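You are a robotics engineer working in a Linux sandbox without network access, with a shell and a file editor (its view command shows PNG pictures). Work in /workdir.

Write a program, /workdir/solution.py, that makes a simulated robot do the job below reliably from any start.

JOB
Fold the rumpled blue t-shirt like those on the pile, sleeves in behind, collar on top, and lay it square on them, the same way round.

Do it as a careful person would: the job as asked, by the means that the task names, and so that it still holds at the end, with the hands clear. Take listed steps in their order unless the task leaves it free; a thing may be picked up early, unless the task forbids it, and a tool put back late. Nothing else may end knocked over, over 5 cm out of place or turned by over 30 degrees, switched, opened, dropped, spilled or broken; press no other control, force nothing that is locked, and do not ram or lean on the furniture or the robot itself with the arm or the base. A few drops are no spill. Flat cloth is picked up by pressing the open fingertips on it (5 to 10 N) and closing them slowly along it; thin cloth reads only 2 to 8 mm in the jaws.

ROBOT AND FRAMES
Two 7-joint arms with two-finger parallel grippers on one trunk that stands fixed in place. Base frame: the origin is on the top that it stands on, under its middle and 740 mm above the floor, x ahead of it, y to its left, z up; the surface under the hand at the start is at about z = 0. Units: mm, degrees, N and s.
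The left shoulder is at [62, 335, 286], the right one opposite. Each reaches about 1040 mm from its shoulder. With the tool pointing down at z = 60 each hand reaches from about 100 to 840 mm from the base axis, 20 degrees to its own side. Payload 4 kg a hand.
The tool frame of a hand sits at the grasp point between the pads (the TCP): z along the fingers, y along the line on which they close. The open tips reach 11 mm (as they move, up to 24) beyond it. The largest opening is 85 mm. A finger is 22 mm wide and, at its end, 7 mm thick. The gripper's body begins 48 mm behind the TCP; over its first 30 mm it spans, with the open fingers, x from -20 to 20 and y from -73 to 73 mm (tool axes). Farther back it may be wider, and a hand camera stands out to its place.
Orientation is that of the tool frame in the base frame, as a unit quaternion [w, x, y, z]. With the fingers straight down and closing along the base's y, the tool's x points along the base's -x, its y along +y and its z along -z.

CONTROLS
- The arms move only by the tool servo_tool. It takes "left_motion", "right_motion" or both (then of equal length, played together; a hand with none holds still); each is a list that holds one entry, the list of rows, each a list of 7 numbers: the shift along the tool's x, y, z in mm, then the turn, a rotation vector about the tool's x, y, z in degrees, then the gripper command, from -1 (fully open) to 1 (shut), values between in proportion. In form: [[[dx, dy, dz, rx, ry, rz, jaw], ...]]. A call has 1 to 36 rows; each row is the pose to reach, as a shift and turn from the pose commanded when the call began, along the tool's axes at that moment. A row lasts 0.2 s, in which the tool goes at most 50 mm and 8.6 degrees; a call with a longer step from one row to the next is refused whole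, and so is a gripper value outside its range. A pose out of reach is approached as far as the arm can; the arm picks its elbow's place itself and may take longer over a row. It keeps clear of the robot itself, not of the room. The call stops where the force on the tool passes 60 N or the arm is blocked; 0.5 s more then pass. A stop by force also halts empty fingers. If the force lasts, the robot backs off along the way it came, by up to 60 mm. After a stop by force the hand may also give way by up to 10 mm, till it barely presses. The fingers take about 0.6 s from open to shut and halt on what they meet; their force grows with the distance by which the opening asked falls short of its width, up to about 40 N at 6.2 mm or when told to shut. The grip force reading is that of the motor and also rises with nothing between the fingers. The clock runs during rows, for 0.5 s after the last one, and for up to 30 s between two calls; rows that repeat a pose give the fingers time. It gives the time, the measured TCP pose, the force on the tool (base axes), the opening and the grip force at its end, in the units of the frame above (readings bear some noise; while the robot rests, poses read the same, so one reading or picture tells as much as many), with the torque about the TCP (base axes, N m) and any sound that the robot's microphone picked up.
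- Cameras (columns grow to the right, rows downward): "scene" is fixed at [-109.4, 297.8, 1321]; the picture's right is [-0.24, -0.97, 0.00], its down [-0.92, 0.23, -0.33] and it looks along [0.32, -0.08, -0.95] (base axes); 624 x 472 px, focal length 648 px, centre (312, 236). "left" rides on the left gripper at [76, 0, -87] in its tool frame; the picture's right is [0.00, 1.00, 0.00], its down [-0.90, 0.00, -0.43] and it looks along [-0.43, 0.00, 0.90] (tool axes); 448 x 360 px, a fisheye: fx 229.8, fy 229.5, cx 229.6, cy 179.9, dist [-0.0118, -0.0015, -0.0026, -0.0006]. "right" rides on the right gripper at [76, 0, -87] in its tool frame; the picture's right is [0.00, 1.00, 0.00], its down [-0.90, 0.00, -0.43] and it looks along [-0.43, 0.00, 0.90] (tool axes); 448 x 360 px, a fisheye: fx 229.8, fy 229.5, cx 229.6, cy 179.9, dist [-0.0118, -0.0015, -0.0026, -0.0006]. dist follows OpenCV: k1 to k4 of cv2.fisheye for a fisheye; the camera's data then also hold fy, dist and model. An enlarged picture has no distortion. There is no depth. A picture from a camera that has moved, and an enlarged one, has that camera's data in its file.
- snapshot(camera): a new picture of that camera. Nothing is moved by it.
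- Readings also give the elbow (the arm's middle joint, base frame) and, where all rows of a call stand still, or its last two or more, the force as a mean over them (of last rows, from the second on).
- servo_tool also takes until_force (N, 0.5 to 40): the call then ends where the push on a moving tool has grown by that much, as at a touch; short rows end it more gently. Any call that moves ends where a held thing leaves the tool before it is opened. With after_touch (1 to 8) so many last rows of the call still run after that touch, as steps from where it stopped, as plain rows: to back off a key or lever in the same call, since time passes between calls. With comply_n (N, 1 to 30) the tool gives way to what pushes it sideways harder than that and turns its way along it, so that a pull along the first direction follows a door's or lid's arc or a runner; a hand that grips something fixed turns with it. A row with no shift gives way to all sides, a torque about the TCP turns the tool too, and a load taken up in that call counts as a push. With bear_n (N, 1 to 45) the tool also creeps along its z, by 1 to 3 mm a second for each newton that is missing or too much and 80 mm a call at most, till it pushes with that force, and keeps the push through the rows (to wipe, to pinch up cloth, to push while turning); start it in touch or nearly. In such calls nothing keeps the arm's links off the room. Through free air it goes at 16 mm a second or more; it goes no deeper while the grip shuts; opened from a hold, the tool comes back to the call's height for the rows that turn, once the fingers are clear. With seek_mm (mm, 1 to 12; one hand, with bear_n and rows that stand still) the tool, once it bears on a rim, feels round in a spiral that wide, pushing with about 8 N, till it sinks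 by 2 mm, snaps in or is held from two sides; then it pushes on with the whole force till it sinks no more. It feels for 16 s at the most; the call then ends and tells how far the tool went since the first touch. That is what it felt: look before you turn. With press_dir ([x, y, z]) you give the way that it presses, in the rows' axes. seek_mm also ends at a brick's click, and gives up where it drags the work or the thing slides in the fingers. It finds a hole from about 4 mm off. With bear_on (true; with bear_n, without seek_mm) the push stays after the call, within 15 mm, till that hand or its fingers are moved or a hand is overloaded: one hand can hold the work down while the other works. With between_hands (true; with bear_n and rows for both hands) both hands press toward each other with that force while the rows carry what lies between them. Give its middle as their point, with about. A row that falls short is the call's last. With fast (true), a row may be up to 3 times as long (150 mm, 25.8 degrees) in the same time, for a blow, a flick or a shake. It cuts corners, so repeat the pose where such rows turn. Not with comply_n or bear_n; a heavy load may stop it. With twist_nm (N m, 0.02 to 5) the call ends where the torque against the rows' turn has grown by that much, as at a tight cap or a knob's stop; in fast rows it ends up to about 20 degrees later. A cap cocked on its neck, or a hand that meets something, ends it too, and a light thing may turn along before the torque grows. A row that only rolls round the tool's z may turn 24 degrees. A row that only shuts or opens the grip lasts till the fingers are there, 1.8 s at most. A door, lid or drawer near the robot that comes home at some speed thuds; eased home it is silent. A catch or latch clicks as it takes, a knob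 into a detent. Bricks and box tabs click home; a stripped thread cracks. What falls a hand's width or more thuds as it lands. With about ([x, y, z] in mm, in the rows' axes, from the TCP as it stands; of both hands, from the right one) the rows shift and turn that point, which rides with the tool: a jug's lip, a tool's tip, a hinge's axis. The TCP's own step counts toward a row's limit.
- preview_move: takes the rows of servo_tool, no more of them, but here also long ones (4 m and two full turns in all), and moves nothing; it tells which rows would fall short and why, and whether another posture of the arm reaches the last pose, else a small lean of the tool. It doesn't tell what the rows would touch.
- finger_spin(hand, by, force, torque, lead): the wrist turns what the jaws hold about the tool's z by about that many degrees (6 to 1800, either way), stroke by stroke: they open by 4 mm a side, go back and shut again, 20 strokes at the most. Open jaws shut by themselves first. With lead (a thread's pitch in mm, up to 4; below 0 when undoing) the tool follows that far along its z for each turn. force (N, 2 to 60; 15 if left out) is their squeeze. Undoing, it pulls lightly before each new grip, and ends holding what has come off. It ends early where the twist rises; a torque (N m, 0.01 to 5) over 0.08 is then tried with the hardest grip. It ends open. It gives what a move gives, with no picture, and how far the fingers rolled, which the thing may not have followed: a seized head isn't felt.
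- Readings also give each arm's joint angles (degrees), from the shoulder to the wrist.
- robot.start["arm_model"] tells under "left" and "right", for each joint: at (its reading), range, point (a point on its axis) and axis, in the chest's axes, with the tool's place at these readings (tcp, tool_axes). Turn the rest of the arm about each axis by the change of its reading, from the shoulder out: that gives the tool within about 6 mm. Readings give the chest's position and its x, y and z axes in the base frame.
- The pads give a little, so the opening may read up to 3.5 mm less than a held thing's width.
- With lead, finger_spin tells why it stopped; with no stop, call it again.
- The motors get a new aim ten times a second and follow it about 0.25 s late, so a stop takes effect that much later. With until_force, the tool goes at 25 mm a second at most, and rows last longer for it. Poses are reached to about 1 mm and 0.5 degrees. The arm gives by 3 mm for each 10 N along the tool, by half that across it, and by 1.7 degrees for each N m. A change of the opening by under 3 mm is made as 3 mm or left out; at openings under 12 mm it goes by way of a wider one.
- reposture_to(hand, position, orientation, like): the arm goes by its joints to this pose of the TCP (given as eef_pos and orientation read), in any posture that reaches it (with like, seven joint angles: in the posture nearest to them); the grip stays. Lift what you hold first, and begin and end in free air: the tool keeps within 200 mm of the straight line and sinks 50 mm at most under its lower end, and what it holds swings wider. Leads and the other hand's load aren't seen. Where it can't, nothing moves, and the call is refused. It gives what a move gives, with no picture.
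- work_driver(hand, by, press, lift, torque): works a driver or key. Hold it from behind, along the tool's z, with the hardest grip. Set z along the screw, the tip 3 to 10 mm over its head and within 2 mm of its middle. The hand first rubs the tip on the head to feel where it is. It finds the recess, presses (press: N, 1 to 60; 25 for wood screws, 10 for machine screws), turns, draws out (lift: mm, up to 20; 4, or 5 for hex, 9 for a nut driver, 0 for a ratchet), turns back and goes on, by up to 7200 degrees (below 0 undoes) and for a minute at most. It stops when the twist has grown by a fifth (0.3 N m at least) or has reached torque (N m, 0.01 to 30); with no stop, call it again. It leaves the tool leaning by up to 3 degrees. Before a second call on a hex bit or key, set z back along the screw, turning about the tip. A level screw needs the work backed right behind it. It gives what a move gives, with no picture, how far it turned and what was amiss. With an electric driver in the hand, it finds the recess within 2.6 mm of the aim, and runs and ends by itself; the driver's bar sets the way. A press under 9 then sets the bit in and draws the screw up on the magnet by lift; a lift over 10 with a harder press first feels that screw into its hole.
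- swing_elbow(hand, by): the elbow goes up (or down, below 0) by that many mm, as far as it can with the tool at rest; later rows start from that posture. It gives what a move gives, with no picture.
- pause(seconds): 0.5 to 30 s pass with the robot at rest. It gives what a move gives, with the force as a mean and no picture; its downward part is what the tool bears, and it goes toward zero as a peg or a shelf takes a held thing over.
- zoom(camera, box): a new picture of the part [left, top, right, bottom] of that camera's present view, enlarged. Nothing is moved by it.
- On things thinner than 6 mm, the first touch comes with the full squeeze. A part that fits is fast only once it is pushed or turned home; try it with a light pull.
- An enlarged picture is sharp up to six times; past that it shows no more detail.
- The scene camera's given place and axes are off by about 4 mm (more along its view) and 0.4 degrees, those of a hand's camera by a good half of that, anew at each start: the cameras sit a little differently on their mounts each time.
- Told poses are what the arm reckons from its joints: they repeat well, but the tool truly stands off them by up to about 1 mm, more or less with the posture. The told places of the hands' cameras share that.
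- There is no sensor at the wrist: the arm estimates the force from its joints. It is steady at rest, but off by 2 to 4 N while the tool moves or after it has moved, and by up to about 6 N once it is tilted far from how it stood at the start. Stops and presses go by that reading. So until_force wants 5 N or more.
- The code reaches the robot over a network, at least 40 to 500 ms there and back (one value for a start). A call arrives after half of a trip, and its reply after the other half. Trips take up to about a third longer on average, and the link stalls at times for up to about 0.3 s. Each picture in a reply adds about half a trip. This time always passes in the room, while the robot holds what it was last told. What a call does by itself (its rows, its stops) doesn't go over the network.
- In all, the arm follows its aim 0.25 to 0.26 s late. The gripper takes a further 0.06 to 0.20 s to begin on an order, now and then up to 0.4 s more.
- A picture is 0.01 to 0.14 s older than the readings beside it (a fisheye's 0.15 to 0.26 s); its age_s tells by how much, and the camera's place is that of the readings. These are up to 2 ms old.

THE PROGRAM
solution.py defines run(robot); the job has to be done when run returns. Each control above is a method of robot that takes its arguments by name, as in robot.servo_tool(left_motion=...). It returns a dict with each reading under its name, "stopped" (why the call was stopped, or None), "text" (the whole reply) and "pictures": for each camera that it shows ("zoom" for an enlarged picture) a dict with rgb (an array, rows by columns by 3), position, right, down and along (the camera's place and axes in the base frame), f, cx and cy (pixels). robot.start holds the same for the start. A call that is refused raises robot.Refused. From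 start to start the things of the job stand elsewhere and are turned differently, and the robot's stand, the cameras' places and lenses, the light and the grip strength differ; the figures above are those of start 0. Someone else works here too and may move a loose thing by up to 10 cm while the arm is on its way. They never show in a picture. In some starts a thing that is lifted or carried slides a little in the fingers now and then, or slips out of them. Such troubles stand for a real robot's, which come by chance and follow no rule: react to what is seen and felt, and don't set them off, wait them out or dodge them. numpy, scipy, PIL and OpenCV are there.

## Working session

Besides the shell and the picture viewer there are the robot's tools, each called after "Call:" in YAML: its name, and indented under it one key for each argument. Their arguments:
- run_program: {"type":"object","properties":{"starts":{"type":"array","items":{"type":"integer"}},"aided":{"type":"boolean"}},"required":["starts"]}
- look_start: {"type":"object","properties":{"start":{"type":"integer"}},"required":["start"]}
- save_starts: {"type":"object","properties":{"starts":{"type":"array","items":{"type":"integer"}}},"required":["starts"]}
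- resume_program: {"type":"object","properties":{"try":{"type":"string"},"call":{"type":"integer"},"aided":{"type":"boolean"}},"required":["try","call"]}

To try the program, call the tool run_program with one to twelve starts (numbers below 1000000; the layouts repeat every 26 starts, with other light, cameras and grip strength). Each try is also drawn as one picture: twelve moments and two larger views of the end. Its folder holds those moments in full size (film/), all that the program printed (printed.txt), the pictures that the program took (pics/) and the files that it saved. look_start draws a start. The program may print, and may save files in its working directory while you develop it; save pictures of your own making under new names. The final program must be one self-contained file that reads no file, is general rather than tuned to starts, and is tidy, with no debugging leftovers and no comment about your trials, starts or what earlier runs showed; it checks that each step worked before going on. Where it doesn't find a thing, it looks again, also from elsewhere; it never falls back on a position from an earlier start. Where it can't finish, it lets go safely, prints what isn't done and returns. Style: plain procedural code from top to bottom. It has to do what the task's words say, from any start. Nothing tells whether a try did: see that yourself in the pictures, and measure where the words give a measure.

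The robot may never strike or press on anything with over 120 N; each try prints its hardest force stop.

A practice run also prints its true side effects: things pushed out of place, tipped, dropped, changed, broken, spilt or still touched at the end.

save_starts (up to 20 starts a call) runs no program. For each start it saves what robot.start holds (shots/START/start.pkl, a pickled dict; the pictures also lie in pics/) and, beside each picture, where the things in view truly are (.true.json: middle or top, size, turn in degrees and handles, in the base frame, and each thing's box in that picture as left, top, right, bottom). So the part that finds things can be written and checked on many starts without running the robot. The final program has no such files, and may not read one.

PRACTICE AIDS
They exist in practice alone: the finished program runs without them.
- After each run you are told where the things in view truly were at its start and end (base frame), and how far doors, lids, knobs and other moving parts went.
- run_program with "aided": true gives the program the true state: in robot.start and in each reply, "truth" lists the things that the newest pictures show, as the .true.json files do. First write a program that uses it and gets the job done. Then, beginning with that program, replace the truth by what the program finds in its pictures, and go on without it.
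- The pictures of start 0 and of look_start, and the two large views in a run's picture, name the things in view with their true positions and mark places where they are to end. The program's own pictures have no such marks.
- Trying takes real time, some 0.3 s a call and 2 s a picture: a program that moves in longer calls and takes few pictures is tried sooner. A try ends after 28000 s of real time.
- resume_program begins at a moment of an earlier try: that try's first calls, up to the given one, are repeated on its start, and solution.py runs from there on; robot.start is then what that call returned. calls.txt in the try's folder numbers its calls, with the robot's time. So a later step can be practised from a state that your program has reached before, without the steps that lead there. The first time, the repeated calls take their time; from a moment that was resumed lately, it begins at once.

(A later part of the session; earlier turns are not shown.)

```bash
cd /workdir; cat src/3_see.py
```

```text
# ------------------------------------------------------------------ seeing

def pixels(picture, points, z):
    """Where points at height z show in a hand camera's picture, and whether they do."""
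    offset = np.stack([points.real, points.imag, np.full(points.shape, z)], -1) - picture["position"]
    flat = offset @ picture["right"] + 1j * (offset @ picture["down"])
    angle = np.arctan2(abs(flat), offset @ picture["along"])
    flat *= angle * np.polyval([*picture["dist"][::-1], 1], angle ** 2) / (abs(flat) + 1e-9)
    column, row = picture["cx"] + picture["f"] * flat.real, picture["cy"] + picture["fy"] * flat.imag
    height, width = picture["rgb"].shape[:2]
    fingers = (flat.imag > 0.34) | (abs(abs(flat.real) - 0.39) < 0.6 * flat.imag - 0.01) & (flat.imag > 0.1)
    seen = (angle < 1.03) & (column > 1) & (column < width - 2) & (row > 1) & ~fingers
    return column.astype(np.float32), row.astype(np.float32), seen


def sample(image, points):
    index = (points - CORNER) / CELL
    return image[np.clip(np.rint(index.real), 0, CELLS - 1).astype(int), np.clip(np.rint(index.imag), 0, CELLS - 1).astype(int)]


def opened(mask, cells):
    disc = cv2.getStructuringElement(cv2.MORPH_ELLIPSE, (cells, cells))
    return cv2.morphologyEx(mask.astype(np.uint8), cv2.MORPH_OPEN, disc) > 0


def depth_in(mask):
    """Distance from a mask's outline, in mm, positive inside."""
    inside, outside = (cv2.distanceTransform(m.astype(np.uint8), cv2.DIST_L2, 5) for m in (mask, ~mask))
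    return CELL * np.where(mask, inside - 0.5, 0.5 - outside)


def glaring(picture):
    return (picture["rgb"].min(2) > 245).mean() > 0.15


def plan_view(picture, z=5):
    """A picture seen from above at height z, in colours relative to the table's."""
    column, row, seen = pixels(picture, PLAN, z)
    rgb = cv2.remap(cv2.GaussianBlur(picture["rgb"], (0, 0), 0.6), column, row, cv2.INTER_LINEAR)
    on_table = world["on_table"] if "on_table" in world else abs(PLAN - 200) < 450
    colours = rgb[seen & on_table]
    if len(colours) < 500:
        colours = rgb[seen]
    split = cv2.threshold(colours[:, 0].copy(), 0, 255, cv2.THRESH_OTSU)[0]
    colour = rgb.astype(np.float32) / np.median(colours[colours[:, 0] > split], axis=0).astype(np.float32)
    red, green, blue = colour.transpose(2, 0, 1)
    cloth = opened(seen & ((blue - red > 0.04) & (red > 0.6) if glaring(picture) else blue - 1.25 * red > 0.08), 3)
    labels, count = ndimage.label(seen & ~cloth)
    size, by_cloth, by_edge = (np.bincount(labels[where], minlength=count + 1)
                               for where in (seen, ndimage.binary_dilation(cloth), ndimage.binary_dilation(~seen)))
    filled = cloth | (labels > 0) & ((size * CELL ** 2 < 22000) & (by_cloth > 1.8 * by_edge))[labels]
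    return {"seen": seen, "cloth": filled, "print": filled & (red > 0.65), "red": red, "blue": blue, "z": z, "eye": picture["position"],
            "tan": seen & (red > 1.2 * blue) & (red > 0.55),
            "table": seen & (green > 0.7) & (abs(blue - red) < 0.11 * green) & (abs(green - red) < 0.07 * green)}


def photo(hand):
    """A picture from a hand's camera, taken again if it is badly exposed."""
    for _ in range(2):
        picture = rig["robot"].snapshot(camera=hand)["pictures"][hand]
        rig["n"] += 1; log(" ", rig["n"], "snap", hand)  #dev
        if hand == "scene": return  #dev
        rig["dazzled"][hand] = glaring(picture)
        if not glaring(picture) and np.percentile(picture["rgb"], 90) > 70:
            break
    return picture


def pile_box():
    return (place(world["pile"], -FOLD_LENGTH / 2), world["pile"][1]), FOLD_LENGTH / 2, FOLD_HALF


def in_pile(points):
    """Depth of points in the pile's outline, with its sloping shoulders."""
    at = local(world["pile"], points)
    slope = over(abs(at.imag), NECK_HALF) * SEAM_DOWN / (SEAM_HALF - NECK_HALF)
    return np.minimum(inside(pile_box(), points), -0.9 * (at.real + slope))


def patches(mask):
    """The middles of the two largest patches in a mask."""
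    labels, count = ndimage.label(ndimage.binary_dilation(mask, iterations=12))
    return [PLAN[mask & (labels == 1 + i)].mean() for i in np.argsort(-np.bincount(labels[mask], minlength=count + 1)[1:])[:2]]


def find_table(views):
    """The rectangle round the robot's foot that holds the most table and the least else."""
    votes = sum(np.where(view["table"], 1.0, -1.0) * (view["seen"] & ~view["cloth"]) for view in views)
    votes = np.clip(votes, -1, 1) - 0.02
    steps = np.arange(-1100, 1101, 10.0)
    middle, best = len(steps) // 2, (-np.inf,)
    for way in turn(np.arange(0, 90, 1.5)):
        grid = sample(np.pad(votes[1:-1, 1:-1], 1, constant_values=-0.02), way * (steps[:, None] + 1j * steps))
        spans = [slice(middle - 15, middle + 15)] * 2
        for axis in (0, 1) * 3:
            sums = np.cumsum(grid[:, spans[1]].sum(1) if axis == 0 else grid[spans[0]].sum(0))
            spans[axis] = slice(np.argmin(sums[:middle - 10]) + 1, middle + 10 + np.argmax(sums[middle + 10:]) + 1)
        best = max(best, (grid[spans[0], spans[1]].sum(), bearing(way), *[(steps[s][0], steps[s][-1]) for s in spans]))
    way, (x0, x1), (y0, y1) = turn(best[1]), best[2], best[3]
    halves = (x1 - x0) / 2 + 5, (y1 - y0) / 2 + 5
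    return (way * complex(x0 + x1, y0 + y1) / 2, way * (1 if halves[0] > halves[1] else 1j)), max(halves), min(halves)


def find_bench(views):
    """The bench with the tan top that stands against a long edge of the table, as a box that points away from it."""
    votes = sum(np.where(view["tan"], 1, -1) * view["seen"] for view in views)
    (centre, way), length, half = world["table"]
    along, beyond = np.arange(-length - 200, length + 200, 10), half + np.arange(-60, 170, 10)
    bench, most = ((centre + 5000j * way, 1j * way), 400, 400), 6
    for frame in ((centre, way), (centre, -way)):
        band = np.sign(sample(votes, place(frame, along[:, None] + 1j * beyond)))
        score = np.where((band[:, 10:] > 0).mean(1) > 0.15, 1, np.where(band[:, 10:].any(1), -1, 0.01))
        sums = np.r_[0, np.cumsum(score)]
        last = np.argmax(sums - np.minimum.accumulate(sums))
        first = np.argmin(sums[:last + 1])
        if sums[last] - sums[first] > most:
            share = (band[first:last] > 0).sum(0)
            edge, ends = beyond[np.argmax(share > share.max() / 2)] - 5, along[[first, last - 1]]
            bench = (place(frame, ends.mean() + 1j * (edge + 400)), 1j * frame[1]), 400, np.ptp(ends) / 2 + 100
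            most = sums[last] - sums[first]
    return bench


def top_edge(across):
    """The shirt's outline along the neck, shoulders and sleeves."""
    slope = np.interp(abs(across), [NECK_HALF, SEAM_HALF, SLEEVE_HALF], [0, SEAM_DOWN, SLEEVE_DOWN])
    return 1j * across - slope - NECK_DIP * over(1 - (across / NECK_HALF) ** 2)


def find_pile(view, centre):
    """The frame of a folded shirt whose print lies near centre, or None."""
    printed = PLAN[opened(view["print"], 2) & (abs(PLAN - centre) < 190)]
    if len(printed) < 300:
        return None
    side, back = np.linspace(-125, 125, 21), np.linspace(-70, -320, 9)
    outline = np.r_[top_edge(side) - 6, back + 139j, 4 - FOLD_LENGTH + 1j * side[::-2], back[::-1] - 139j] + FOLD_LENGTH / 2
    band, depth = mesh([-42, -48, -54], side[3:-3]), depth_in(view["cloth"])
    centre, way = printed.mean(), 1
    for size, angles in ((6, np.arange(0, 360, 4.0)), (2.5, np.arange(-4, 4.1)), (1, np.arange(-1.2, 1.3, 0.3))):
        steps = size * np.arange(-4, 5)
        frames = (centre + mesh(steps, steps))[:, None, None], (way * turn(angles))[:, None]
        at = place(frames, outline)
        miss = np.where(sample(view["seen"], at), np.minimum(abs(sample(depth, at)), 12), 6).mean(-1)
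        way_round = (sample(view["red"], place(frames, band)) - sample(view["red"], place(frames, -band))).mean(-1)
        i, j = np.unravel_index(np.argmin(miss - 15 * np.minimum(way_round, 0.15)), miss.shape)
        centre, way = frames[0][i, 0, 0], frames[1][j, 0]
    log("pile", fr((centre, way)), "miss %.1f %.2f" % (miss[i, j], way_round[i, j]))  #dev
    return (centre + FOLD_LENGTH / 2 * way, way) if miss[i, j] < 6 and way_round[i, j] > 0.08 else None


def piece(mask, core):
    """The connected part of a mask that holds the most of core, unless that is a mere scrap."""
    labels, _ = ndimage.label(opened(mask, 5))
    sizes = np.bincount(labels[core], minlength=2)[1:] * CELL ** 2
    return ndimage.binary_dilation((labels == 1 + np.argmax(sizes)) & (sizes.max() > 2500), iterations=4) & mask


def find_shirt(view):
    """Adds to a view where it can tell about the loose shirt, the shirt's mask there, and its silhouette, which may take in the pile."""
    eye = complex(*view["eye"][:2])
    at_top = in_pile(eye + (PLAN - eye) * (view["eye"][2] - PILE_Z) / (view["eye"][2] - view["z"]))
    on_table = view["seen"] & (inside(world["table"], PLAN) > -15)
    view["pile_moved"] = (view["table"] & ~view["cloth"] & (at_top > 15)).sum() * CELL ** 2 > 3000
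    view["known"] = on_table & (np.maximum(in_pile(PLAN), at_top) < -13)
    view["shirt"] = piece(view["cloth"] & view["known"], view["known"])
    view["silhouette"] = piece(view["cloth"] & on_table, view["shirt"]) | view["shirt"]
    return view


def outline_of(mask):
    """The outline of a mask, counter-clockwise, with a point every CELL."""
    cells = max(cv2.findContours(mask.astype(np.uint8), cv2.RETR_EXTERNAL, cv2.CHAIN_APPROX_NONE)[0], key=len)[::-1, 0]
    points = CORNER + CELL * (ndimage.gaussian_filter1d(cells.astype(float), 1.2, axis=0, mode="wrap") @ [1j, 1])
    if (points.conj() * np.roll(points, -1)).imag.sum() < 0:
        points = points[::-1]
    return along_line(np.r_[points, points[0]])


def fit_shape(view, corners):
    """The mean miss and the frame with which a shape best follows the shirt's outline."""
    outline, shape = outline_of(view["shirt"]), along_line(corners)
    runs = outline[(np.arange(len(outline))[:, None] + np.arange(len(shape))) % len(outline)]
    ways = unit(runs @ (shape - shape.mean()).conj())[:, None]
    origins = runs.mean(1, keepdims=True) - ways * shape.mean()
    miss = (abs(runs - place((origins, ways), shape)) + 12 * ~sample(depth_in(view["known"]) > 4, runs)).mean(1)
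    i = np.argmin(miss)
    return miss[i], (origins[i, 0], ways[i, 0])


def find_ends(view):
    """The open ends of the shirt: sleeve tips with their side of the shirt, and a corner of the hem with side 0."""
    hem_miss, hem = fit_shape(view, HEM_SHAPE)
    sleeves = [(view["yoke"], side) for side in (1, -1) if view["yoke"]]
    for side, shape in ((1, SLEEVE_SHAPE), (-1, SLEEVE_SHAPE[::-1].conj())):
        miss, frame = fit_shape(view, shape)
        log("   sleeve", side, "%.1f hem %.1f" % (miss, hem_miss))  #dev
        if miss < min(4, hem_miss):
            sleeves.append((frame, side))
    ends = [(place(frame, top_edge(side * SLEEVE_HALF)), side if face_up(view, frame) else -side) for frame, side in sleeves]
    return ends + [(place(hem, HEM_SHAPE[1]), 0)] * int(hem_miss < 5.3 and not sleeves)


def find_yoke(view):
    """The shirt's frame and the edges of its shoulders from the neck outward, if they lie open.

    The neck is a hollow between two corners of the outline, with a straight edge beyond each.
    """
    outline = outline_of(view["silhouette"])
    first, count = (a.ravel()[:, None] for a in np.meshgrid(np.arange(len(outline)), np.arange(36, 69)))
    neck = outline[np.rint(first + count * np.linspace(0, 1, 15)).astype(int) % len(outline)]
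    edges = outline[np.array([first - np.arange(110), first + count + np.arange(110)]) % len(outline)]
    chord = neck[:, -1:] - neck[:, :1]
    frame = (neck[:, :1] + neck[:, -1:]) / 2, chord / (abs(chord) + 1e-6) / 1j + 1e-9
    neck, bow = local(frame, neck), 1 - np.linspace(-1, 1, 15) ** 2
    dip = -neck.real @ bow / (bow @ bow)
    miss = 0.6 * abs(neck.real + dip[:, None] * bow).mean(1) + 0.2 * abs(dip - 18) + 0.035 * abs(abs(chord[:, 0]) - 2 * NECK_HALF)
    corner = bearing((np.roll(outline, -6) - outline) / (outline - np.roll(outline, 6) + 1e-6))
    smooth = []
    for side, edge, end in zip((-1, 1), local(frame, edges), (first, first + count)):
        run = edge[:, 26] - edge[:, 0] + 1e-6
        miss += 0.4 * abs(((edge[:, :27] - edge[:, :1]) / run[:, None]).imag).mean(1) * abs(run) + 0.04 * abs(side * bearing(run) - 115)
        miss += 0.1 * over(38, corner[end[:, 0] % len(outline)])
        smooth.append((abs(corner[(end + side * np.arange(10, 110)) % len(outline)]) < 18).mean(1))
    miss += 8 * (1 - np.maximum(*smooth))
    clear = depth_in(view["known"]) > 4
    miss += 9 * (~sample(clear, np.c_[place(frame, neck), edges[0, :, :30], edges[1, :, :30]])).mean(1)
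    printed = PLAN[opened(view["print"] & view["shirt"], 2)]
    if len(printed) > 150:
        miss += np.minimum(0.03 * abs(local(frame, printed.mean())[:, 0] + PRINT_DOWN), 4) - 1.5
    i = np.argmin(miss)
    frame = frame[0][i, 0], frame[1][i, 0]
    chest = place(frame, mesh(np.arange(-150, -50, 20), np.arange(-100, 101, 20)))
    filled = (sample(view["shirt"], chest) | ~sample(view["known"], chest)).mean()
    far = abs(first[:, 0] - first[i, 0]) > 30  #dev
    log("yoke", fr(frame), "miss %.1f next %.1f filled %.2f dip %.0f chord %.0f" % (miss[i], miss[far].min(), filled, dip[i], abs(chord[i, 0])), ri(local(frame, edges[:, i, 30])), len(printed) and ri(local(frame, printed.mean())))  #dev
    return (frame, edges[:, i]) if miss[i] < 8.3 and dip[i] > 5 and abs(chord[i, 0]) > 110 and filled > 0.85 else (None, None)


def shoulders_clear(view):
    """Whether both shoulders run straight into their sleeves, with no fold of the body near enough to be pinched with them."""
    pattern = along_line(top_edge(np.arange(NECK_HALF, WIDE_GRIP + 1.0)))
    bend = abs(pattern - pattern[0]) - abs(view["edges"] - view["edges"][:, :1])[:, :len(pattern)]
    body = sample(view["shirt"] | ~view["known"], place(view["yoke"], mesh(np.arange(-165, -110, 5), [-200, 200])))
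    log("   clear", np.round(bend.max(1), 1), body.mean())  #dev
    return bend.max() < 5 and body.all()


def print_pattern(down, across):
    def soft(depth):
        return np.clip(depth / 5 + 0.5, 0, 1)

    return sum(np.einsum("i,j,k", soft(np.minimum(down - top, bottom - down)), soft(half - abs(across)), colour)
               for top, bottom, half, *colour in PRINT_BANDS).astype(np.float32)


def find_print(view, mask):
    """The frame of the shirt within mask, if the print on its chest lies flat in view. A flap may hide its upper part."""
    around = ndimage.binary_dilation(mask, iterations=14) & view["cloth"]
    printed = PLAN[opened(view["print"] & around, 2)]
    if len(printed) < 120:
        return None
    ink = np.dstack([np.where(around, view[colour], np.median(view[colour][around])) for colour in ("red", "blue")])
    for top, least in ((140, 0.78), (182, 0.7)):
        centre, way = complex(np.median(printed.real), np.median(printed.imag)), 1
        for step, reach, angles in ((3, 48, np.arange(0, 360, 3.0)), (1, 5, np.arange(-2.5, 2.6, 0.5))):
            pattern = print_pattern(np.arange(top, 246, step), np.arange(-120, 121, step))
            grid = (PRINT_DOWN - np.arange(top - reach, 246 + reach, step))[:, None] + 1j * np.arange(-120 - reach, 121 + reach, step)
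            cells = [(place((centre, way * turn(angle)), grid) - CORNER) / CELL for angle in angles]
            scores = np.array([cv2.matchTemplate(cv2.remap(ink, np.float32(at.imag), np.float32(at.real), cv2.INTER_LINEAR),
                                                 pattern, cv2.TM_CCOEFF_NORMED) for at in cells])
            k, i, j = np.unravel_index(np.argmax(scores), scores.shape)
            way = way * turn(angles[k])
            centre += way * complex(reach - step * i, step * j - reach)
        log("print", fr((centre + PRINT_DOWN * way, way)), top, "%.2f" % scores.max())  #dev
        if scores.max() > least:
            return centre + PRINT_DOWN * way, way
    return None


def face_up(view, frame):
    return sample(view["print"], place(frame, mesh(np.arange(-280, -120, 4), np.arange(-130, 131, 4)))).sum() > 25


def cross_fold(view, frame):
    """How far below the neck the cloth ends, and by how many degrees that edge is askew; None where it doesn't show."""
    down, across = np.arange(200, 520), np.arange(-190, 191, 10.0)
    columns = place(frame, 1j * across[:, None] - down)
    ends = np.argmin(np.c_[sample(view["shirt"], columns)[:, :-1], np.zeros(len(across), bool)], axis=1)
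    shown = sample(view["known"], place(frame, 1j * across - down[ends] - 3)) & (ends > 0) | (down[ends] > FOLD_LENGTH + 40)
    log("ends", ri(np.where(shown, down[ends], 0)[::2]))  #dev
    if shown.sum() < 6:
        return None
    slope = stats.theilslopes(down[ends][shown], across[shown])[0] if np.ptp(across[shown]) > 150 else 0
    return np.median((down[ends] - slope * across)[shown]), np.degrees(slope)


def side_edges(view, frame, down):
    """How far the cloth reaches from the middle to either side, that far below the neck."""
    across = np.arange(SHIRT_HALF + 1.0)
    lines = place(frame, np.arange(-30, 31, 10) - down + 1j * np.multiply.outer([1, -1], across)[..., None])
    cloth = (sample(view["shirt"] | ~view["known"], lines) | (inside(world["table"], lines) < 15)).all(-1)
    return np.cumprod(cloth, axis=1).sum(1)


def past_pile(view):
    """How far cloth reaches past the pile's edges at most, and how far it sticks out of its own straight sides."""
    (centre, way), length, half = pile_box()
    eye, farthest, most = complex(*view["eye"][:2]), 0, 0
    for outward, depth, width in ((1, length, half), (1j, half, length), (-1, length, half), (-1j, half, length)):
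        edge = centre + depth * way * outward, way * outward
        lines = place(edge, np.arange(-60, 70) + 1j * np.arange(10 - width, width - 9, 5)[:, None])
        reach = np.cumprod(sample(view["cloth"], lines), axis=1).sum(1) - 60
        wall = over(local(edge, eye).real) * view["z"] / view["eye"][2]
        farthest = max(farthest, reach.max() - wall)
        most = max(most, 0 if outward == 1 else reach.max() - np.percentile(reach, 65))
        log("   past", outward, "wall %.0f" % wall, ri(reach[::3]))  #dev
    return farthest, most


def creases(view, chest):
    """The area of the creases on top of the folded shirt, away from its rim, its collar and its print."""
    shade, at = np.log(np.maximum(view["blue"], 0.02)), local(chest, PLAN)
    ridges = abs(ndimage.gaussian_filter(shade, 1) - ndimage.gaussian_filter(shade, 3)) > 0.06
    top = (depth_in(view["cloth"]) > 22) & (inside(pile_box(), PLAN) > 5) & (at.real < -70)
    return (ridges & top & (abs(at + 5) > 118) & (inside(((-192, 1), 62, 125), at) < 0)).sum() * CELL ** 2
```

```bash
cd /workdir; cat tools/ed.py; grep -h "OFF" runs/018_start*/log.txt | cut -c1-330 | head -30; ls runs | tail -14
```

```text
H,M,SEE,P,J=['/workdir/src/'+x for x in('1_head.py','2_move.py','3_see.py','4_plan.py','5_job.py')]
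def sub(f,a,b,n=1):
    s=open(f).read(); assert s.count(a)>=1,(f,a); assert n!=1 or s.count(a)==1,(f,a,s.count(a)); open(f,'w').write(s.replace(a,b))
def cut(f,a,b,new):
    s=open(f).read(); i=s.index(a); j=s.index(b,i+1) if b else len(s); open(f,'w').write(s[:i]+new+s[j:])
   OFF left [3,-1,-4] 0.6 []
   OFF right [0,-3,-5] 0.3 []
   OFF left [3,-4,0] 0.5 ["stopped in row 20 (left hand): the force on the tool changed by as much as was asked; the commanded pose now lies on the row's line, as far along as the tool got"]
   OFF right [-3,8,-1] 1.4 ["stopped in row 20 (left hand): the force on the tool changed by as much as was asked; the commanded pose now lies on the row's line, as far along as the tool got"]
   OFF right [0,-9,2] 0.6 []
   OFF left [1,-3,-3] 0.6 []
   OFF left [2,1,-5] 0.2 []
   OFF left [3,0,-4] 0.4 []
   OFF right [1,-1,-5] 0.2 []
   OFF left [49,-51,0] 0.9 ["stopped in row 7 (left hand): the force on the tool changed by as much as was asked; the commanded pose now lies on the row's line, as far along as the tool got"]
   OFF right [-49,53,2] 6.9 ["stopped in row 7 (left hand): the force on the tool changed by as much as was asked; the commanded pose now lies on the row's line, as far along as the tool got"]
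   OFF right [-2,-4,2] 0.6 []
   OFF left [6,-11,-3] 0.5 ["stopped in row 19 (right hand): the force on the tool changed by as much as was asked; the commanded pose now lies on the row's line, as far along as the tool got"]
   OFF right [-6,13,-2] 0.9 ["stopped in row 19 (right hand): the force on the tool changed by as much as was asked; the commanded pose now lies on the row's line, as far along as the tool got"]
   OFF right [3,0,-4] 0.5 []
   OFF left [4,-2,1] 0.5 []
   OFF right [2,1,-6] 0.5 []
   OFF left [8,-1,-4] 0.2 ["stopped in row 8 (left hand): the force on the tool changed by as much as was asked; the commanded pose now lies on the row's line, as far along as the tool got"]
   OFF right [-8,1,-2] 1.0 ["stopped in row 8 (left hand): the force on the tool changed by as much as was asked; the commanded pose now lies on the row's line, as far along as the tool got"]
   OFF right [1,6,-4] 0.6 []
   OFF left [2,0,-4] 0.6 []
   OFF right [1,1,-4] 0.5 []
   OFF left [-4,-4,-3] 0.6 ["stopped in row 3 (left hand): the force on the tool changed by as much as was asked; the commanded pose now lies on the row's line, as far along as the tool got"]
   OFF right [4,6,-2] 0.1 ["stopped in row 3 (left hand): the force on the tool changed by as much as was asked; the commanded pose now lies on the row's line, as far along as the tool got"]
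   OFF left [2,4,-1] 0.5 []
   OFF right [0,0,-6] 0.3 []
   OFF right [1,-3,-6] 0.6 []
   OFF left [14,-23,-1] 0.9 ["stopped in row 17 (right hand): the force on the tool changed by as much as was asked; the commanded pose now lies on the row's line, as far along as the tool got"]
   OFF right [-15,24,0] 1.9 ["stopped in row 17 (right hand): the force on the tool changed by as much as was asked; the commanded pose now lies on the row's line, as far along as the tool got"]
   OFF right [-3,-4,1] 0.4 []
017_start80
017_start88
018_start33
018_start34
018_start38
018_start50
018_start52
018_start55
018_start57
018_start58
018_start61
018_start65
018_start72
018_start75
```

```bash
cd /workdir; cat tools/pack.py tools/dbg.py tools/lg.sh tools/seq.py; cat tools/mock.py
```

```text
# pack.py RUN starts... : enlarged views of the packet
import sys; sys.path[:0]=['/workdir/tools']
from fin import *
ims=[];lab=[]
for i in sys.argv[2:]:
    d=f'/workdir/runs/{sys.argv[1]}_start{i}'; fs=sorted(glob.glob(d+'/pics/*zoom*.png')); fin=re.findall(r'\nfinal (.*)',open(d+'/log.txt').read())
    for f,t in list(zip(fs,fin))[:1 if len(fs)>4 else 4]:
        im=cv2.imread(f); s=min(620/im.shape[1],480/im.shape[0]); im=cv2.resize(im,None,fx=s,fy=s,interpolation=cv2.INTER_CUBIC); o=np.zeros((480,620,3),np.uint8); o[:im.shape[0],:im.shape[1]]=np.clip(im*1.3,0,255)[:480,:620]
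        ims.append(o); lab.append(str(i)+' '+t.replace('np.float64',''))
mont(ims,3,'/workdir/view/a.png',1 if len(ims)<=12 else 0.8,lab)
# dbg.py RUN start.n ... : masks and yoke on given looks
import sys; sys.path[:0]=['/workdir/tools']
from seq import *
def pile_of(d):
    L=open(d+'/log.txt').read(); m=re.findall(r'pile \[(-?\d+),(-?\d+)\]@(-?[\d.]+) miss (\S+)',L); m=[x for x in m if float(x[3])<6][0]
    w=S.turn(float(m[2])); return complex(int(m[0]),int(m[1]))+182*w,w
def view_at(run,key):
    i,n=map(int,key.split('.')); d=f'/workdir/runs/{run}_start{i}'
    f=[x[0] for x in looks(d) if x[2]==n][0]; setup(i); S.world['pile']=pile_of(d); p=load(f); return p,S.find_shirt(S.plan_view(p))
if __name__=='__main__':
    ims=[];lab=[]
    for key in sys.argv[2:]:
        p,v=view_at(sys.argv[1],key); im=planrgb(p); im=np.clip(im*1.2,0,255).astype(np.uint8); OUT.clear()
        outline(im,v['shirt'],(0,255,0)); S.HEAP_AREA=20000
        v['yoke'],v['edges']=S.find_yoke(v)
        if v['yoke']:
            for e in v['edges']: line(im,e,(0,255,255))
            S.shoulders_clear(v)
        print(key,int(v['shirt'].sum()*6.25),OUT)
        ims.append(cv2.resize(crop(im,S.PLAN[v['shirt']].mean(),160),None,fx=1.45,fy=1.45,interpolation=cv2.INTER_CUBIC)); lab.append(key)
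    mont(ims,4,'/workdir/view/a.png',1,lab)
#!/bin/sh
r=$1; shift
for s in "$@"; do echo "=== $s"; grep -v "^  [0-9]* \(t \|snap\|zoom\)" /workdir/runs/${r}_start$s/log.txt | grep -v "^pile\|^ends\|^table\|^tail\|^{\|^Traceback\|^  File\|^    \|^trail\|^weighed\|^run\|^Timeout\|^$" | grep -v "OFF.*\[\]\|as was asked" | uniq | cut -c1-170; done
# seq.py RUN starts... : plan views of every look at the shirt, one row a start
import sys; sys.path[:0]=['/workdir/tools']
from looks import *
def looks(d):
    L=open(d+'/log.txt').read().split('\n'); fs={c:sorted(glob.glob(d+f'/pics/*_{c}.png'))[1:] for c in('left','right','scene')}; k={c:0 for c in fs}; out=[]; last=None
    for j,l in enumerate(L):
        m=re.match(r'\s+(\d+) snap (\w+)',l)
        if not m: continue
        c=m.group(2); f=fs[c][k[c]] if k[c]<len(fs[c]) else None; k[c]+=1
        if c!='scene': last=(f,int(m.group(1)))
        elif last and last[1]==int(m.group(1))-1:
            what=next((x for x in L[j+1:] if re.match('heap|corner|lay flat|length fold|side fold|final|Trace',x)),'end')
            out.append((last[0],what.split()[0],last[1]))
    return out
if __name__=='__main__':
    rows=[]
    for i in sys.argv[2:]:
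        rows.append([(draw(f,int(i),200,55 if w=='final' else 5,S.pile_box()[0][0] if 0 else (complex(*LAY[str(int(i)%26)]['pile'][0]) if w=='final' else None)),f'{i}.{n} {w}') for f,w,n in looks(f'/workdir/runs/{sys.argv[1]}_start{i}')[1:] if f])
    n=max(map(len,rows)); z=np.zeros((400,400,3),np.uint8)
    flat=[x for r in rows for x in r+[(z,'')]*(n-len(r))]
    mont([x[0] for x in flat],n,'/workdir/view/a.png',min(1,1900/400/n),[x[1] for x in flat])
# rough stand-in for the robot: single-layer cloth without self contact, kinematic arms, flat rendering
import sys,os,pickle,json,time,numpy as np,cv2,mujoco
sys.path[:0]=['/workdir/tools','/workdir']
from scipy.spatial.transform import Rotation as Rot
from cloth import pattern
from kin import Arm
from geo import project
H=('left','right'); LAY=json.load(open('/workdir/tools/layouts.json')); LAY['10']['c']=[290,-180]
for i,p in {0:[[-200,-200],-135],3:[[-195,-205],-140],9:[[-260,-215],-135],14:[[-220,-200],-130],21:[[-200,200],-45],24:[[-200,190],-50],5:[[145,-620],-90],23:[[90,-600],-92]}.items():
    if not LAY[str(i)]['pile']: LAY[str(i)]['pile']=p
if os.path.exists('/workdir/tools/piles.json'):
    for i,p in json.load(open('/workdir/tools/piles.json')).items(): LAY[i]['pile']=p
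def bench(i):
    i%=26; L=LAY[str(i)]; n=np.exp(1j*np.radians(180 if i in(2,4,10,17) else -45 if i in(0,3,9,14) else 0 if i in(5,15,23) else -135 if i in(21,24) else 45))
    return (complex(*L['c'])+n*(768+365j),n),400,415
def inb(b,p):
    q=(p-b[0][0])/b[0][1]; return np.minimum(b[1]-abs(q.real),b[2]-abs(q.imag))
def seg(a,b,c,d):
    t=np.linspace(0,1,9)[:,None]; return np.linalg.norm((a+t*(b-a))[:,None]-(c+t*(d-c))[None],axis=-1).min()
class Refused(Exception): pass
class Robot:
    Refused=Refused
    def __init__(s,i,young=1.2e4):
        s.start=pickle.load(open(f'/workdir/shots/{i%26}/start.pkl','rb')); s.r=dict(s.start); s.L=L=LAY[str(i%26)]; s.rng=np.random.default_rng(i); s.film=[]; s.warn=[]; s.b=bench(i)
        s.P,s.T=pattern(33); n=s.n=len(s.P); pc,py=L['pile']; s.pc=complex(*pc); s.pd=np.exp(1j*np.radians(py+90)); s.tc=complex(*L['c']); s.td=np.exp(1j*np.radians(L['a']))
        q=(s.P[:,0]+1j*(s.P[:,1]-330))*np.exp(2j*np.pi*s.rng.random())+complex(*L['heap'])
        bodies=''.join(f'<body name="b{k}" pos="{q[k].real/1e3} {q[k].imag/1e3} 0.05"><joint type="slide" axis="1 0 0"/><joint type="slide" axis="0 1 0"/><joint type="slide" axis="0 0 1"/><geom size="0.004" mass="{0.16/n}" contype="0" conaffinity="1" friction="0.6" solref="0.01 1"/></body>' for k in range(n))
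        s.m=m=mujoco.MjModel.from_xml_string(f'''<mujoco><size memory="60M"/><option timestep="0.005" solver="CG" iterations="30" tolerance="1e-5" jacobian="sparse"/>
<worldbody><geom type="plane" size="3 3 .1" friction="0.6" conaffinity="0"/><geom type="box" size=".186 .143 .039" pos="{pc[0]/1e3} {pc[1]/1e3} 0" euler="0 0 {py+90}" friction="0.6" conaffinity="0"/>{bodies}</worldbody>
<deformable><flex name="c" dim="2" radius="0.002" body="{' '.join(f'b{k}' for k in range(n))}" vertex="{' '.join(['0']*3*n)}" element="{' '.join(map(str,s.T.ravel()))}"><contact contype="0" conaffinity="0" selfcollide="none" internal="false"/>
<elasticity young="{young}" poisson="0" thickness="0.006" elastic2d="bend"/></flex></deformable><equality><flex flex="c" solref="0.01 1" solimp="0.97 0.99 0.001"/></equality></mujoco>''')
        s.d=mujoco.MjData(m); m.dof_damping[:]=0.16/n*4; s.x0=np.c_[q.real,q.imag,q.real*0+50]; s.pins={h:{} for h in H}; s.layer=np.zeros(n); s.clock=0; s.M0=m.dof_M0.copy()
        s.arm={h:Arm(s.start,h) for h in H}; s.q={h:np.array(s.start[h+'_joint angles'],float) for h in H}; s.gap={h:85 for h in H}
        s.pose={h:(np.array(s.r[h+'_eef_pos'],float),Rot.from_quat(np.roll(s.r[h+'_orientation'],-1))) for h in H}
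        k=int(np.argmin(np.linalg.norm(s.P-[s.rng.normal()*50,330+s.rng.normal()*50],axis=1))); s.pins['left']={k:np.zeros(3)}; s.mass(); hp=np.array(L['heap'],float)
        for z,tt,j in((550,2,0),(550,1,0),(250,1.2,25),(130,.6,25),(20,.6,0)): s.step({'left':np.r_[hp+s.rng.normal(size=2)*j,z]},tt)
        s.pins['left']={}; s.mass(); s.step({},0.6); x=s.X(); s.d.qpos[:]+=np.tile(np.r_[hp-(x[:,:2].max(0)+x[:,:2].min(0))/2,0],n)/1e3; s.heap=True
    def X(s): return s.x0+s.d.qpos.reshape(-1,3)*1e3
    def mass(s):
        s.m.dof_M0[:]=s.M0; s.m.dof_armature[:]=0
        for h in H:
            for k in s.pins[h]: s.m.dof_M0[3*k:3*k+3]=100; s.m.dof_armature[3*k:3*k+3]=100
    def floor(s,p):
        q=(p[...,0]+1j*p[...,1]-s.pc)/s.pd; return 39.*((abs(q.real)<186)&(abs(q.imag)<143))
    def step(s,tips,T):
        N=int(round(T/0.005)); x=s.X(); idx=[];v=[]
        for h,p in tips.items():
            for k,o in s.pins[h].items(): idx.append(k); v.append((p+o-x[k])/1e3/T)
        if idx: s.frozen=False
        if getattr(s,'frozen',0): return
        if not idx and abs(s.d.qvel).max()<0.01 and s.clock: return
        for j in range(N):
            if idx: s.d.qvel.reshape(-1,3)[idx]=v
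            mujoco.mj_step(s.m,s.d)
        s.clock+=1; x=s.X(); h=x[:,2]-s.floor(x); s.layer=np.where(h>14,s.clock+h/50,s.layer)
    def tip(s,h): return s.pose[h][0]+s.pose[h][1].apply([0,0,24])
    def grip(s,h,g):
        if g>1 and s.pins[h]:
            s.pins[h]={}; s.mass()
            if getattr(s,'taut',None) is not None and not any(s.pins.values()) and os.environ.get('IDEAL'):
                a,b=[complex(*s.tip(k)[:2]) for k in H]; mid=(a+b)/2; u=(a-b)/abs(a-b); n=1j*u*np.sign(((s.taut-mid)/(1j*u)).real)
                sg=1 if s.rng.random()<.7 else -1; import solution; sg=1 if solution.V.get('sleeve')=='left' else -1; Q=(s.P[:,0]*(1 if s.rng.random()<.5 else -1)+1j*s.P[:,1]-(-349+189j))/(.784+.621j); z=mid+sg*u*(379-Q.real)+n*(abs(Q.imag)-80)
                x=np.c_[z.real,z.imag,z.real*0]; x[:,2]=s.floor(x)+5; s.d.qpos[:]=((x-s.x0)/1e3).ravel(); s.d.qvel[:]=0; s.layer=s.clock+(Q.imag>0)*1.; s.frozen=True
            if not any(s.pins.values()): s.taut=None
        if g<1<s.gap[h]:
            p=s.tip(h); x=s.X(); e=s.pose[h][1].inv().apply(x-p); dist=np.hypot(e[:,0],e[:,1]*0.7); ok=np.where((dist<27)&(abs(x[:,2]-p[2])<(90 if s.heap else 30)))[0]
            if len(ok):
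                if s.heap: ok=[ok[np.argmax(s.layer[ok])]]; s.heap=False
                pick=[]
                for k in sorted(ok,key=lambda k:dist[k]):
                    if all(np.linalg.norm(s.P[k]-s.P[j])>70 for j in pick): pick.append(k)
                s.pins[h]={k:np.r_[(x[k]-p)[:2],0] for k in pick}; s.mass(); s.say('grip',h,[s.P[k].round().tolist() for k in pick])
        s.gap[h]=g
    def say(s,*a): print('   MOCK',*a,file=open('log.txt','a'))
    def check(s,hs):
        W={}; pts={}
        for h in H:
            if h in hs:
                s.q[h],e=s.arm[h].ik(s.pose[h][0],s.pose[h][1].as_matrix(),s.q[h],it=12,margin=1); W['ik '+h]=(-e*300,-8)
            p,R,P,A=s.arm[h].fk(s.q[h]); pts[h]=[P[1],P[3],P[5],s.tip(h)]
            W['mast '+h]=(min(seg(a,b,np.array([25,0,0.]),np.array([-238,0,1000.])) for a,b in zip(pts[h],pts[h][1:])),72)
            e=s.pose[h][0]+s.pose[h][1].apply([[0,45,0],[0,-45,0],[0,70,-65],[0,-70,-65],[98,25,-87],[98,-25,-87],[-45,0,-130],[45,0,-130]]); W['bench '+h]=(-np.minimum(inb(s.b,e@[1,1j,0]),160-e[:,2]).max(),8)
        W['arms']=(min(seg(a,b,c,d) for a,b in zip(pts['left'],pts['left'][1:]) for c,d in zip(pts['right'],pts['right'][1:])),108)
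        x=s.X(); q=(x[:,0]+1j*x[:,1]-s.tc)/s.td; W['off table']=(-(((abs(q.real)>600)|(abs(q.imag)>350))&(x[:,2]<15)).mean()*100,-12)
        W['cloth on bench']=(-np.where(x[:,2]<180,inb(s.b,x@[1,1j,0]),-99).max(),-15); W['cloth over things']=(-np.where(x[:,2]<420,inb(s.b,x@[1,1j,0]),-99).max(),-70)
        for k,(v,lim) in W.items():
            if v<lim: s.w[k]=min(s.w.get(k,1e9),round(v))
    def reply(s,dt,stopped=None):
        s.r['t']=round(s.r['t']+dt,1); s.r['stopped']=stopped; s.r['text']=''
        for h in H:
            s.r[h+'_eef_pos']=s.pose[h][0].tolist(); s.r[h+'_orientation']=np.roll(s.pose[h][1].as_quat(),1).tolist(); s.r[h+'_joint angles']=s.q[h].tolist()
            s.r[h+'_opening']=5.0 if s.pins[h] else round(s.gap[h],1)
        return dict(s.r)
    def servo_tool(s,fast=False,bear_n=None,until_force=None,**kw):
        rows={h:np.array(kw[h+'_motion'][0]) for h in H if h+'_motion' in kw}; k=3 if fast else 1; s.w={}; stopped=None
        assert not(fast and bear_n) and len({len(r) for r in rows.values()})==1
        for h,r in rows.items():
            assert 0<len(r)<=36 and np.isfinite(r).all(); a=np.vstack([np.zeros(7),r]); R=Rot.from_rotvec(a[:,3:6],degrees=True)
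            if np.linalg.norm(np.diff(a[:,:3],axis=0),axis=1).max()>50*k or np.degrees((R[:-1].inv()*R[1:]).magnitude()).max()>8.6*k: s.say('STEP TOO LONG'); raise Refused('step')
        if bear_n:
            for h in rows: p=s.tip(h); s.pose[h][0][2]+=s.floor(p)+3-p[2]
        p0=dict(s.pose)
        for i in range(len(r)):
            for h in rows: s.pose[h]=(p0[h][0]+p0[h][1].apply(rows[h][i,:3]),p0[h][1]*Rot.from_rotvec(rows[h][i,3:6],degrees=True))
            s.step({h:s.tip(h) for h in H},0.2)
            for h in rows: s.grip(h,(1-rows[h][i,6])*42.5)
            s.check(rows)
            if all(s.pins.values()):
                x=s.X(); e=max(np.linalg.norm(x[a]-x[b])-np.linalg.norm(s.P[a]-s.P[b]) for a in s.pins['left'] for b in s.pins['right'])
                if e>0 and until_force: stopped='touch'; break
                if e>25: s.w['overstretch']=round(e)
        s.step({h:s.tip(h) for h in H},0.6)
        if until_force and np.linalg.norm(s.tip('left')-s.tip('right'))>570: s.taut=complex(*(s.tip('left')+s.tip('right'))[:2])/2
        if s.w: s.say('WARN',s.w); s.warn.append(s.w)
        return s.reply(0.2*(i+1)+0.8+(1.8 if bear_n else 0),stopped)
    def pause(s,seconds): s.step({h:s.tip(h) for h in H},seconds); return s.reply(seconds)
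    def reposture_to(s,hand,position,orientation,like=None):
        s.pose[hand]=(np.array(position),Rot.from_quat(np.roll(orientation,-1))); s.q[hand]=s.arm[hand].ik(position,s.pose[hand][1].as_matrix(),like)[0]; return s.reply(8)
    def render(s,p,shape):
        c,r=np.meshgrid(np.arange(shape[1])-p['cx'],np.arange(shape[0])-p['cy']); rr=np.hypot(c,r)/p['f']+1e-9
        th=rr*(1+0.0135*rr*rr) if 'model' in p else np.arctan(rr); k=np.sin(th)/rr/p['f']
        D=(c*k)[...,None]*p['right']+(r*k)[...,None]*p['down']+np.cos(th)[...,None]*p['along']
        def hit(z): t=(z-p['position'][2])/np.minimum(D[...,2],-1e-3); return complex(*p['position'][:2])+t*(D[...,0]+1j*D[...,1])
        im=np.full((*shape,3),(110,105,100),np.uint8); g=hit(0); q=(g-s.tc)/s.td; im[(abs(q.real)<600)&(abs(q.imag)<350)]=(200,195,170)
        for b in(0,-70,60+330j,60-330j): im[abs(g-b)<46]=(60,62,70) if abs(b)<100 else (225,225,225)
        for z in(5,20,35):
            q=(hit(z)-s.pc)/s.pd-186; a=abs(q.imag); im[(q.real>-372)&(a<143)&(q.real<-np.where(a<73,25*(1-(a/73)**2),.473*(a-73)))]=(75,100,155) if z>30 else (50,65,110)
        im[(abs(q.real+185)<20)&(a<100)]=(225,220,215); im[(abs(q.real+228)<10)&(a<100)]=(150,125,105)
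        d=inb(s.b,hit(160)); im[d>0]=(140,140,145); im[(d>0)&(inb((s.b[0],400,315),hit(160))>0)]=(205,170,120)
        x=s.X(); uv=project(p,x); L=s.layer[s.T].mean(1)
        for t in s.T[np.argsort(L)]:
            if abs(uv[t]).max()>1500 or np.ptp(uv[t],axis=0).max()>200: continue
            nrm=np.cross(x[t[1]]-x[t[0]],x[t[2]]-x[t[0]]); up=nrm@(p['position']-x[t[0]])>0; m=s.P[t].mean(0); sh=0.7+0.3*abs(nrm[2])/np.linalg.norm(nrm)
            col=np.array((70,90,140) if up else (60,85,130))*sh
            cv2.fillConvexPoly(im,np.int32(uv[t]*16),col.tolist(),8,4)
            if up and abs(m[0])<130 and 120<m[1]<250:
                A=cv2.getAffineTransform(np.float32(s.P[t]),np.float32(uv[t]))
                for y0,y1,c in((156,196,(225,220,215)),(201,207,(190,150,100)),(216,230,(150,125,105))):
                    ar,pl=cv2.intersectConvexConvex(np.float32(s.P[t]),np.float32([[-99,y0],[99,y0],[99,y1],[-99,y1]]))
                    if ar>0: cv2.fillConvexPoly(im,np.int32((pl[:,0]@A[:,:2].T+A[:,2])*16),c,8,4)
        return im
    def zoom(s,camera,box): pass
    def snapshot(s,camera):
        if camera=='scene':
            p=dict(position=np.array([200,-100,3000.]),right=np.array([0,-1.,0]),down=np.array([-1.,0,0]),along=np.array([0,0,-1.]),f=600,cx=150,cy=140); im=p['rgb']=s.render(p,(280,300)); im=im[:,:,::-1].copy()
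            for h in H: cv2.polylines(im,[np.int32(project(p,np.array([[60,330 if h=='left' else -330,0],s.tip(h)])))],False,(0,0,255) if s.pins[h] else (0,200,0))
            s.film.append(im)
        else:
            x,R=s.pose[camera]; p=dict(s.start['pictures'][camera],position=x+R.apply([76,0,-87]),right=R.apply([0,1,0]),down=R.apply([-.9027,0,-.4302]),along=R.apply([-.4302,0,.9027])); p['rgb']=s.render(p,(360,448))
        s.reply(0.3); return {'pictures':{camera:p}}
def one(i):
    import importlib,solution; importlib.reload(solution); d=f'/tmp/mock/{i}'; os.makedirs(d,exist_ok=True); os.chdir(d); open('log.txt','w'); t=time.time()
    def variants(robot): solution.V.update(tol=25,skew=7)
    def cap(name):
        if name=='redo' or solution.rig['reading']['t']>float(os.environ.get('CAP',500)): raise TimeoutError('CAP')
    solution.variants=variants; solution.cap=cap
    r=Robot(i); solution.run(r); r.snapshot('scene')
    from mont import mont
    mont(r.film,8,'film.png'); x=r.X(); q=(x[:,0]+1j*x[:,1]-r.pc)/r.pd; W={}
    for w in r.warn:
        for k,v in w.items(): W[k]=min(W.get(k,1e9),v)
    L=open('log.txt').read()
    return f"{i} t={r.r['t']} real={time.time()-t:.0f} along {q.real.min()+186:.0f} {q.real.max()-186:.0f} across {q.imag.min()+143:.0f} {q.imag.max()-143:.0f} spread {L.count('spread')} flat {L.count('lay flat')} L1 {L.count('length fold')} L2 {L.count('side fold')} trouble {L.count('TROUBLE')} {W}"
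if __name__=='__main__':
    from multiprocessing import Pool
    with Pool(2) as p:
        for r in p.imap(one,[int(a) for a in sys.argv[1:]]): print(r,flush=True)
```

```bash
cd /workdir; grep -h "OFF" runs/018_start*/log.txt | grep -v "as was asked\|\[\]" | cut -c1-420 | head -20; python3 tools/pack.py 018 61 55 65 33 38 34 57
```

```text
   OFF left [1,0,6] 4.7 ['stopped in row 29 (left hand): the force on the tool passed its limit at 60 N (the readings are from after the stop); the commanded pose is now the measured one']
   OFF right [-30,321,225] 41.0 ['stopped in row 29 (left hand): the force on the tool passed its limit at 60 N (the readings are from after the stop); the commanded pose is now the measured one']
   OFF right [0,0,75] 0.4 ["right hand out of reach, approached as far as the arm can: row 8 (row 8: the arm would meet the robot's body; short by 23.0 mm and 0.0 degrees)"]
   OFF right [0,0,62] 0.4 ["right hand out of reach, approached as far as the arm can: row 8 (row 8: the arm would meet the robot's body; short by 11.0 mm and 0.0 degrees)"]
   OFF right [0,0,74] 0.3 ["right hand out of reach, approached as far as the arm can: row 8 (row 8: the arm would meet the robot's body; short by 22.0 mm and 0.0 degrees)"]
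   OFF right [0,0,100] 0.2 ["right hand out of reach, approached as far as the arm can: row 8 (row 8: the arm would meet the robot's body; short by 48.0 mm and 0.0 degrees)"]
   OFF right [-1,0,95] 0.3 ["right hand out of reach, approached as far as the arm can: row 8 (row 8: the arm would meet the robot's body; short by 43.0 mm and 0.0 degrees)"]
   OFF right [0,-1,104] 0.3 ["right hand out of reach, approached as far as the arm can: row 8 (row 8: the arm would meet the robot's body; short by 52.0 mm and 0.0 degrees)"]
   OFF left [-3,-158,354] 55.4 ['left hand out of reach, approached as far as the arm can: row 6 (row 6: the arm would meet the other arm; short by 11.0 mm and 2.0 degrees)']
   OFF right [4,-176,364] 12.9 ['left hand out of reach, approached as far as the arm can: row 6 (row 6: the arm would meet the other arm; short by 11.0 mm and 2.0 degrees)']
   OFF left [4,12,16] 9.6 ["left hand out of reach, approached as far as the arm can: row 28 (row 28: the arm would meet the robot's body; short by 5.0 mm and 3.0 degrees)"]
   OFF right [8,6,7] 0.3 ["left hand out of reach, approached as far as the arm can: row 28 (row 28: the arm would meet the robot's body; short by 5.0 mm and 3.0 degrees)"]
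   OFF left [-5,-2,10] 3.2 ['stopped in row 34 (right hand): the arm was blocked; the commanded pose is now the measured one']
   OFF right [-158,174,127] 26.0 ['stopped in row 34 (right hand): the arm was blocked; the commanded pose is now the measured one']
   OFF left [45,-93,53] 29.0 ['stopped in row 5 (right hand): the force on the tool passed its limit at 60 N (the readings are from after the stop); the commanded pose is now the measured one']
   OFF right [58,58,579] 48.7 ['stopped in row 5 (right hand): the force on the tool passed its limit at 60 N (the readings are from after the stop); the commanded pose is now the measured one']
   OFF left [3,-1,0] 0.4 ['stopped in row 31 (right hand): the held thing left the tool; the commanded pose is now the measured one']
   OFF right [-21,189,139] 24.0 ['stopped in row 31 (right hand): the held thing left the tool; the commanded pose is now the measured one']
   OFF left [3,4,3] 1.3 ["left hand out of reach, approached as far as the arm can: row 23 (row 23: the arm would meet the robot's body; short by 4.0 mm and 1.0 degrees)"]
   OFF left [-20,-80,77] 24.4 ["left hand out of reach, approached as far as the arm can: row 20 (row 20: the arm would meet the robot's body; short by 4.0 mm and 0.0 degrees)"]
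```

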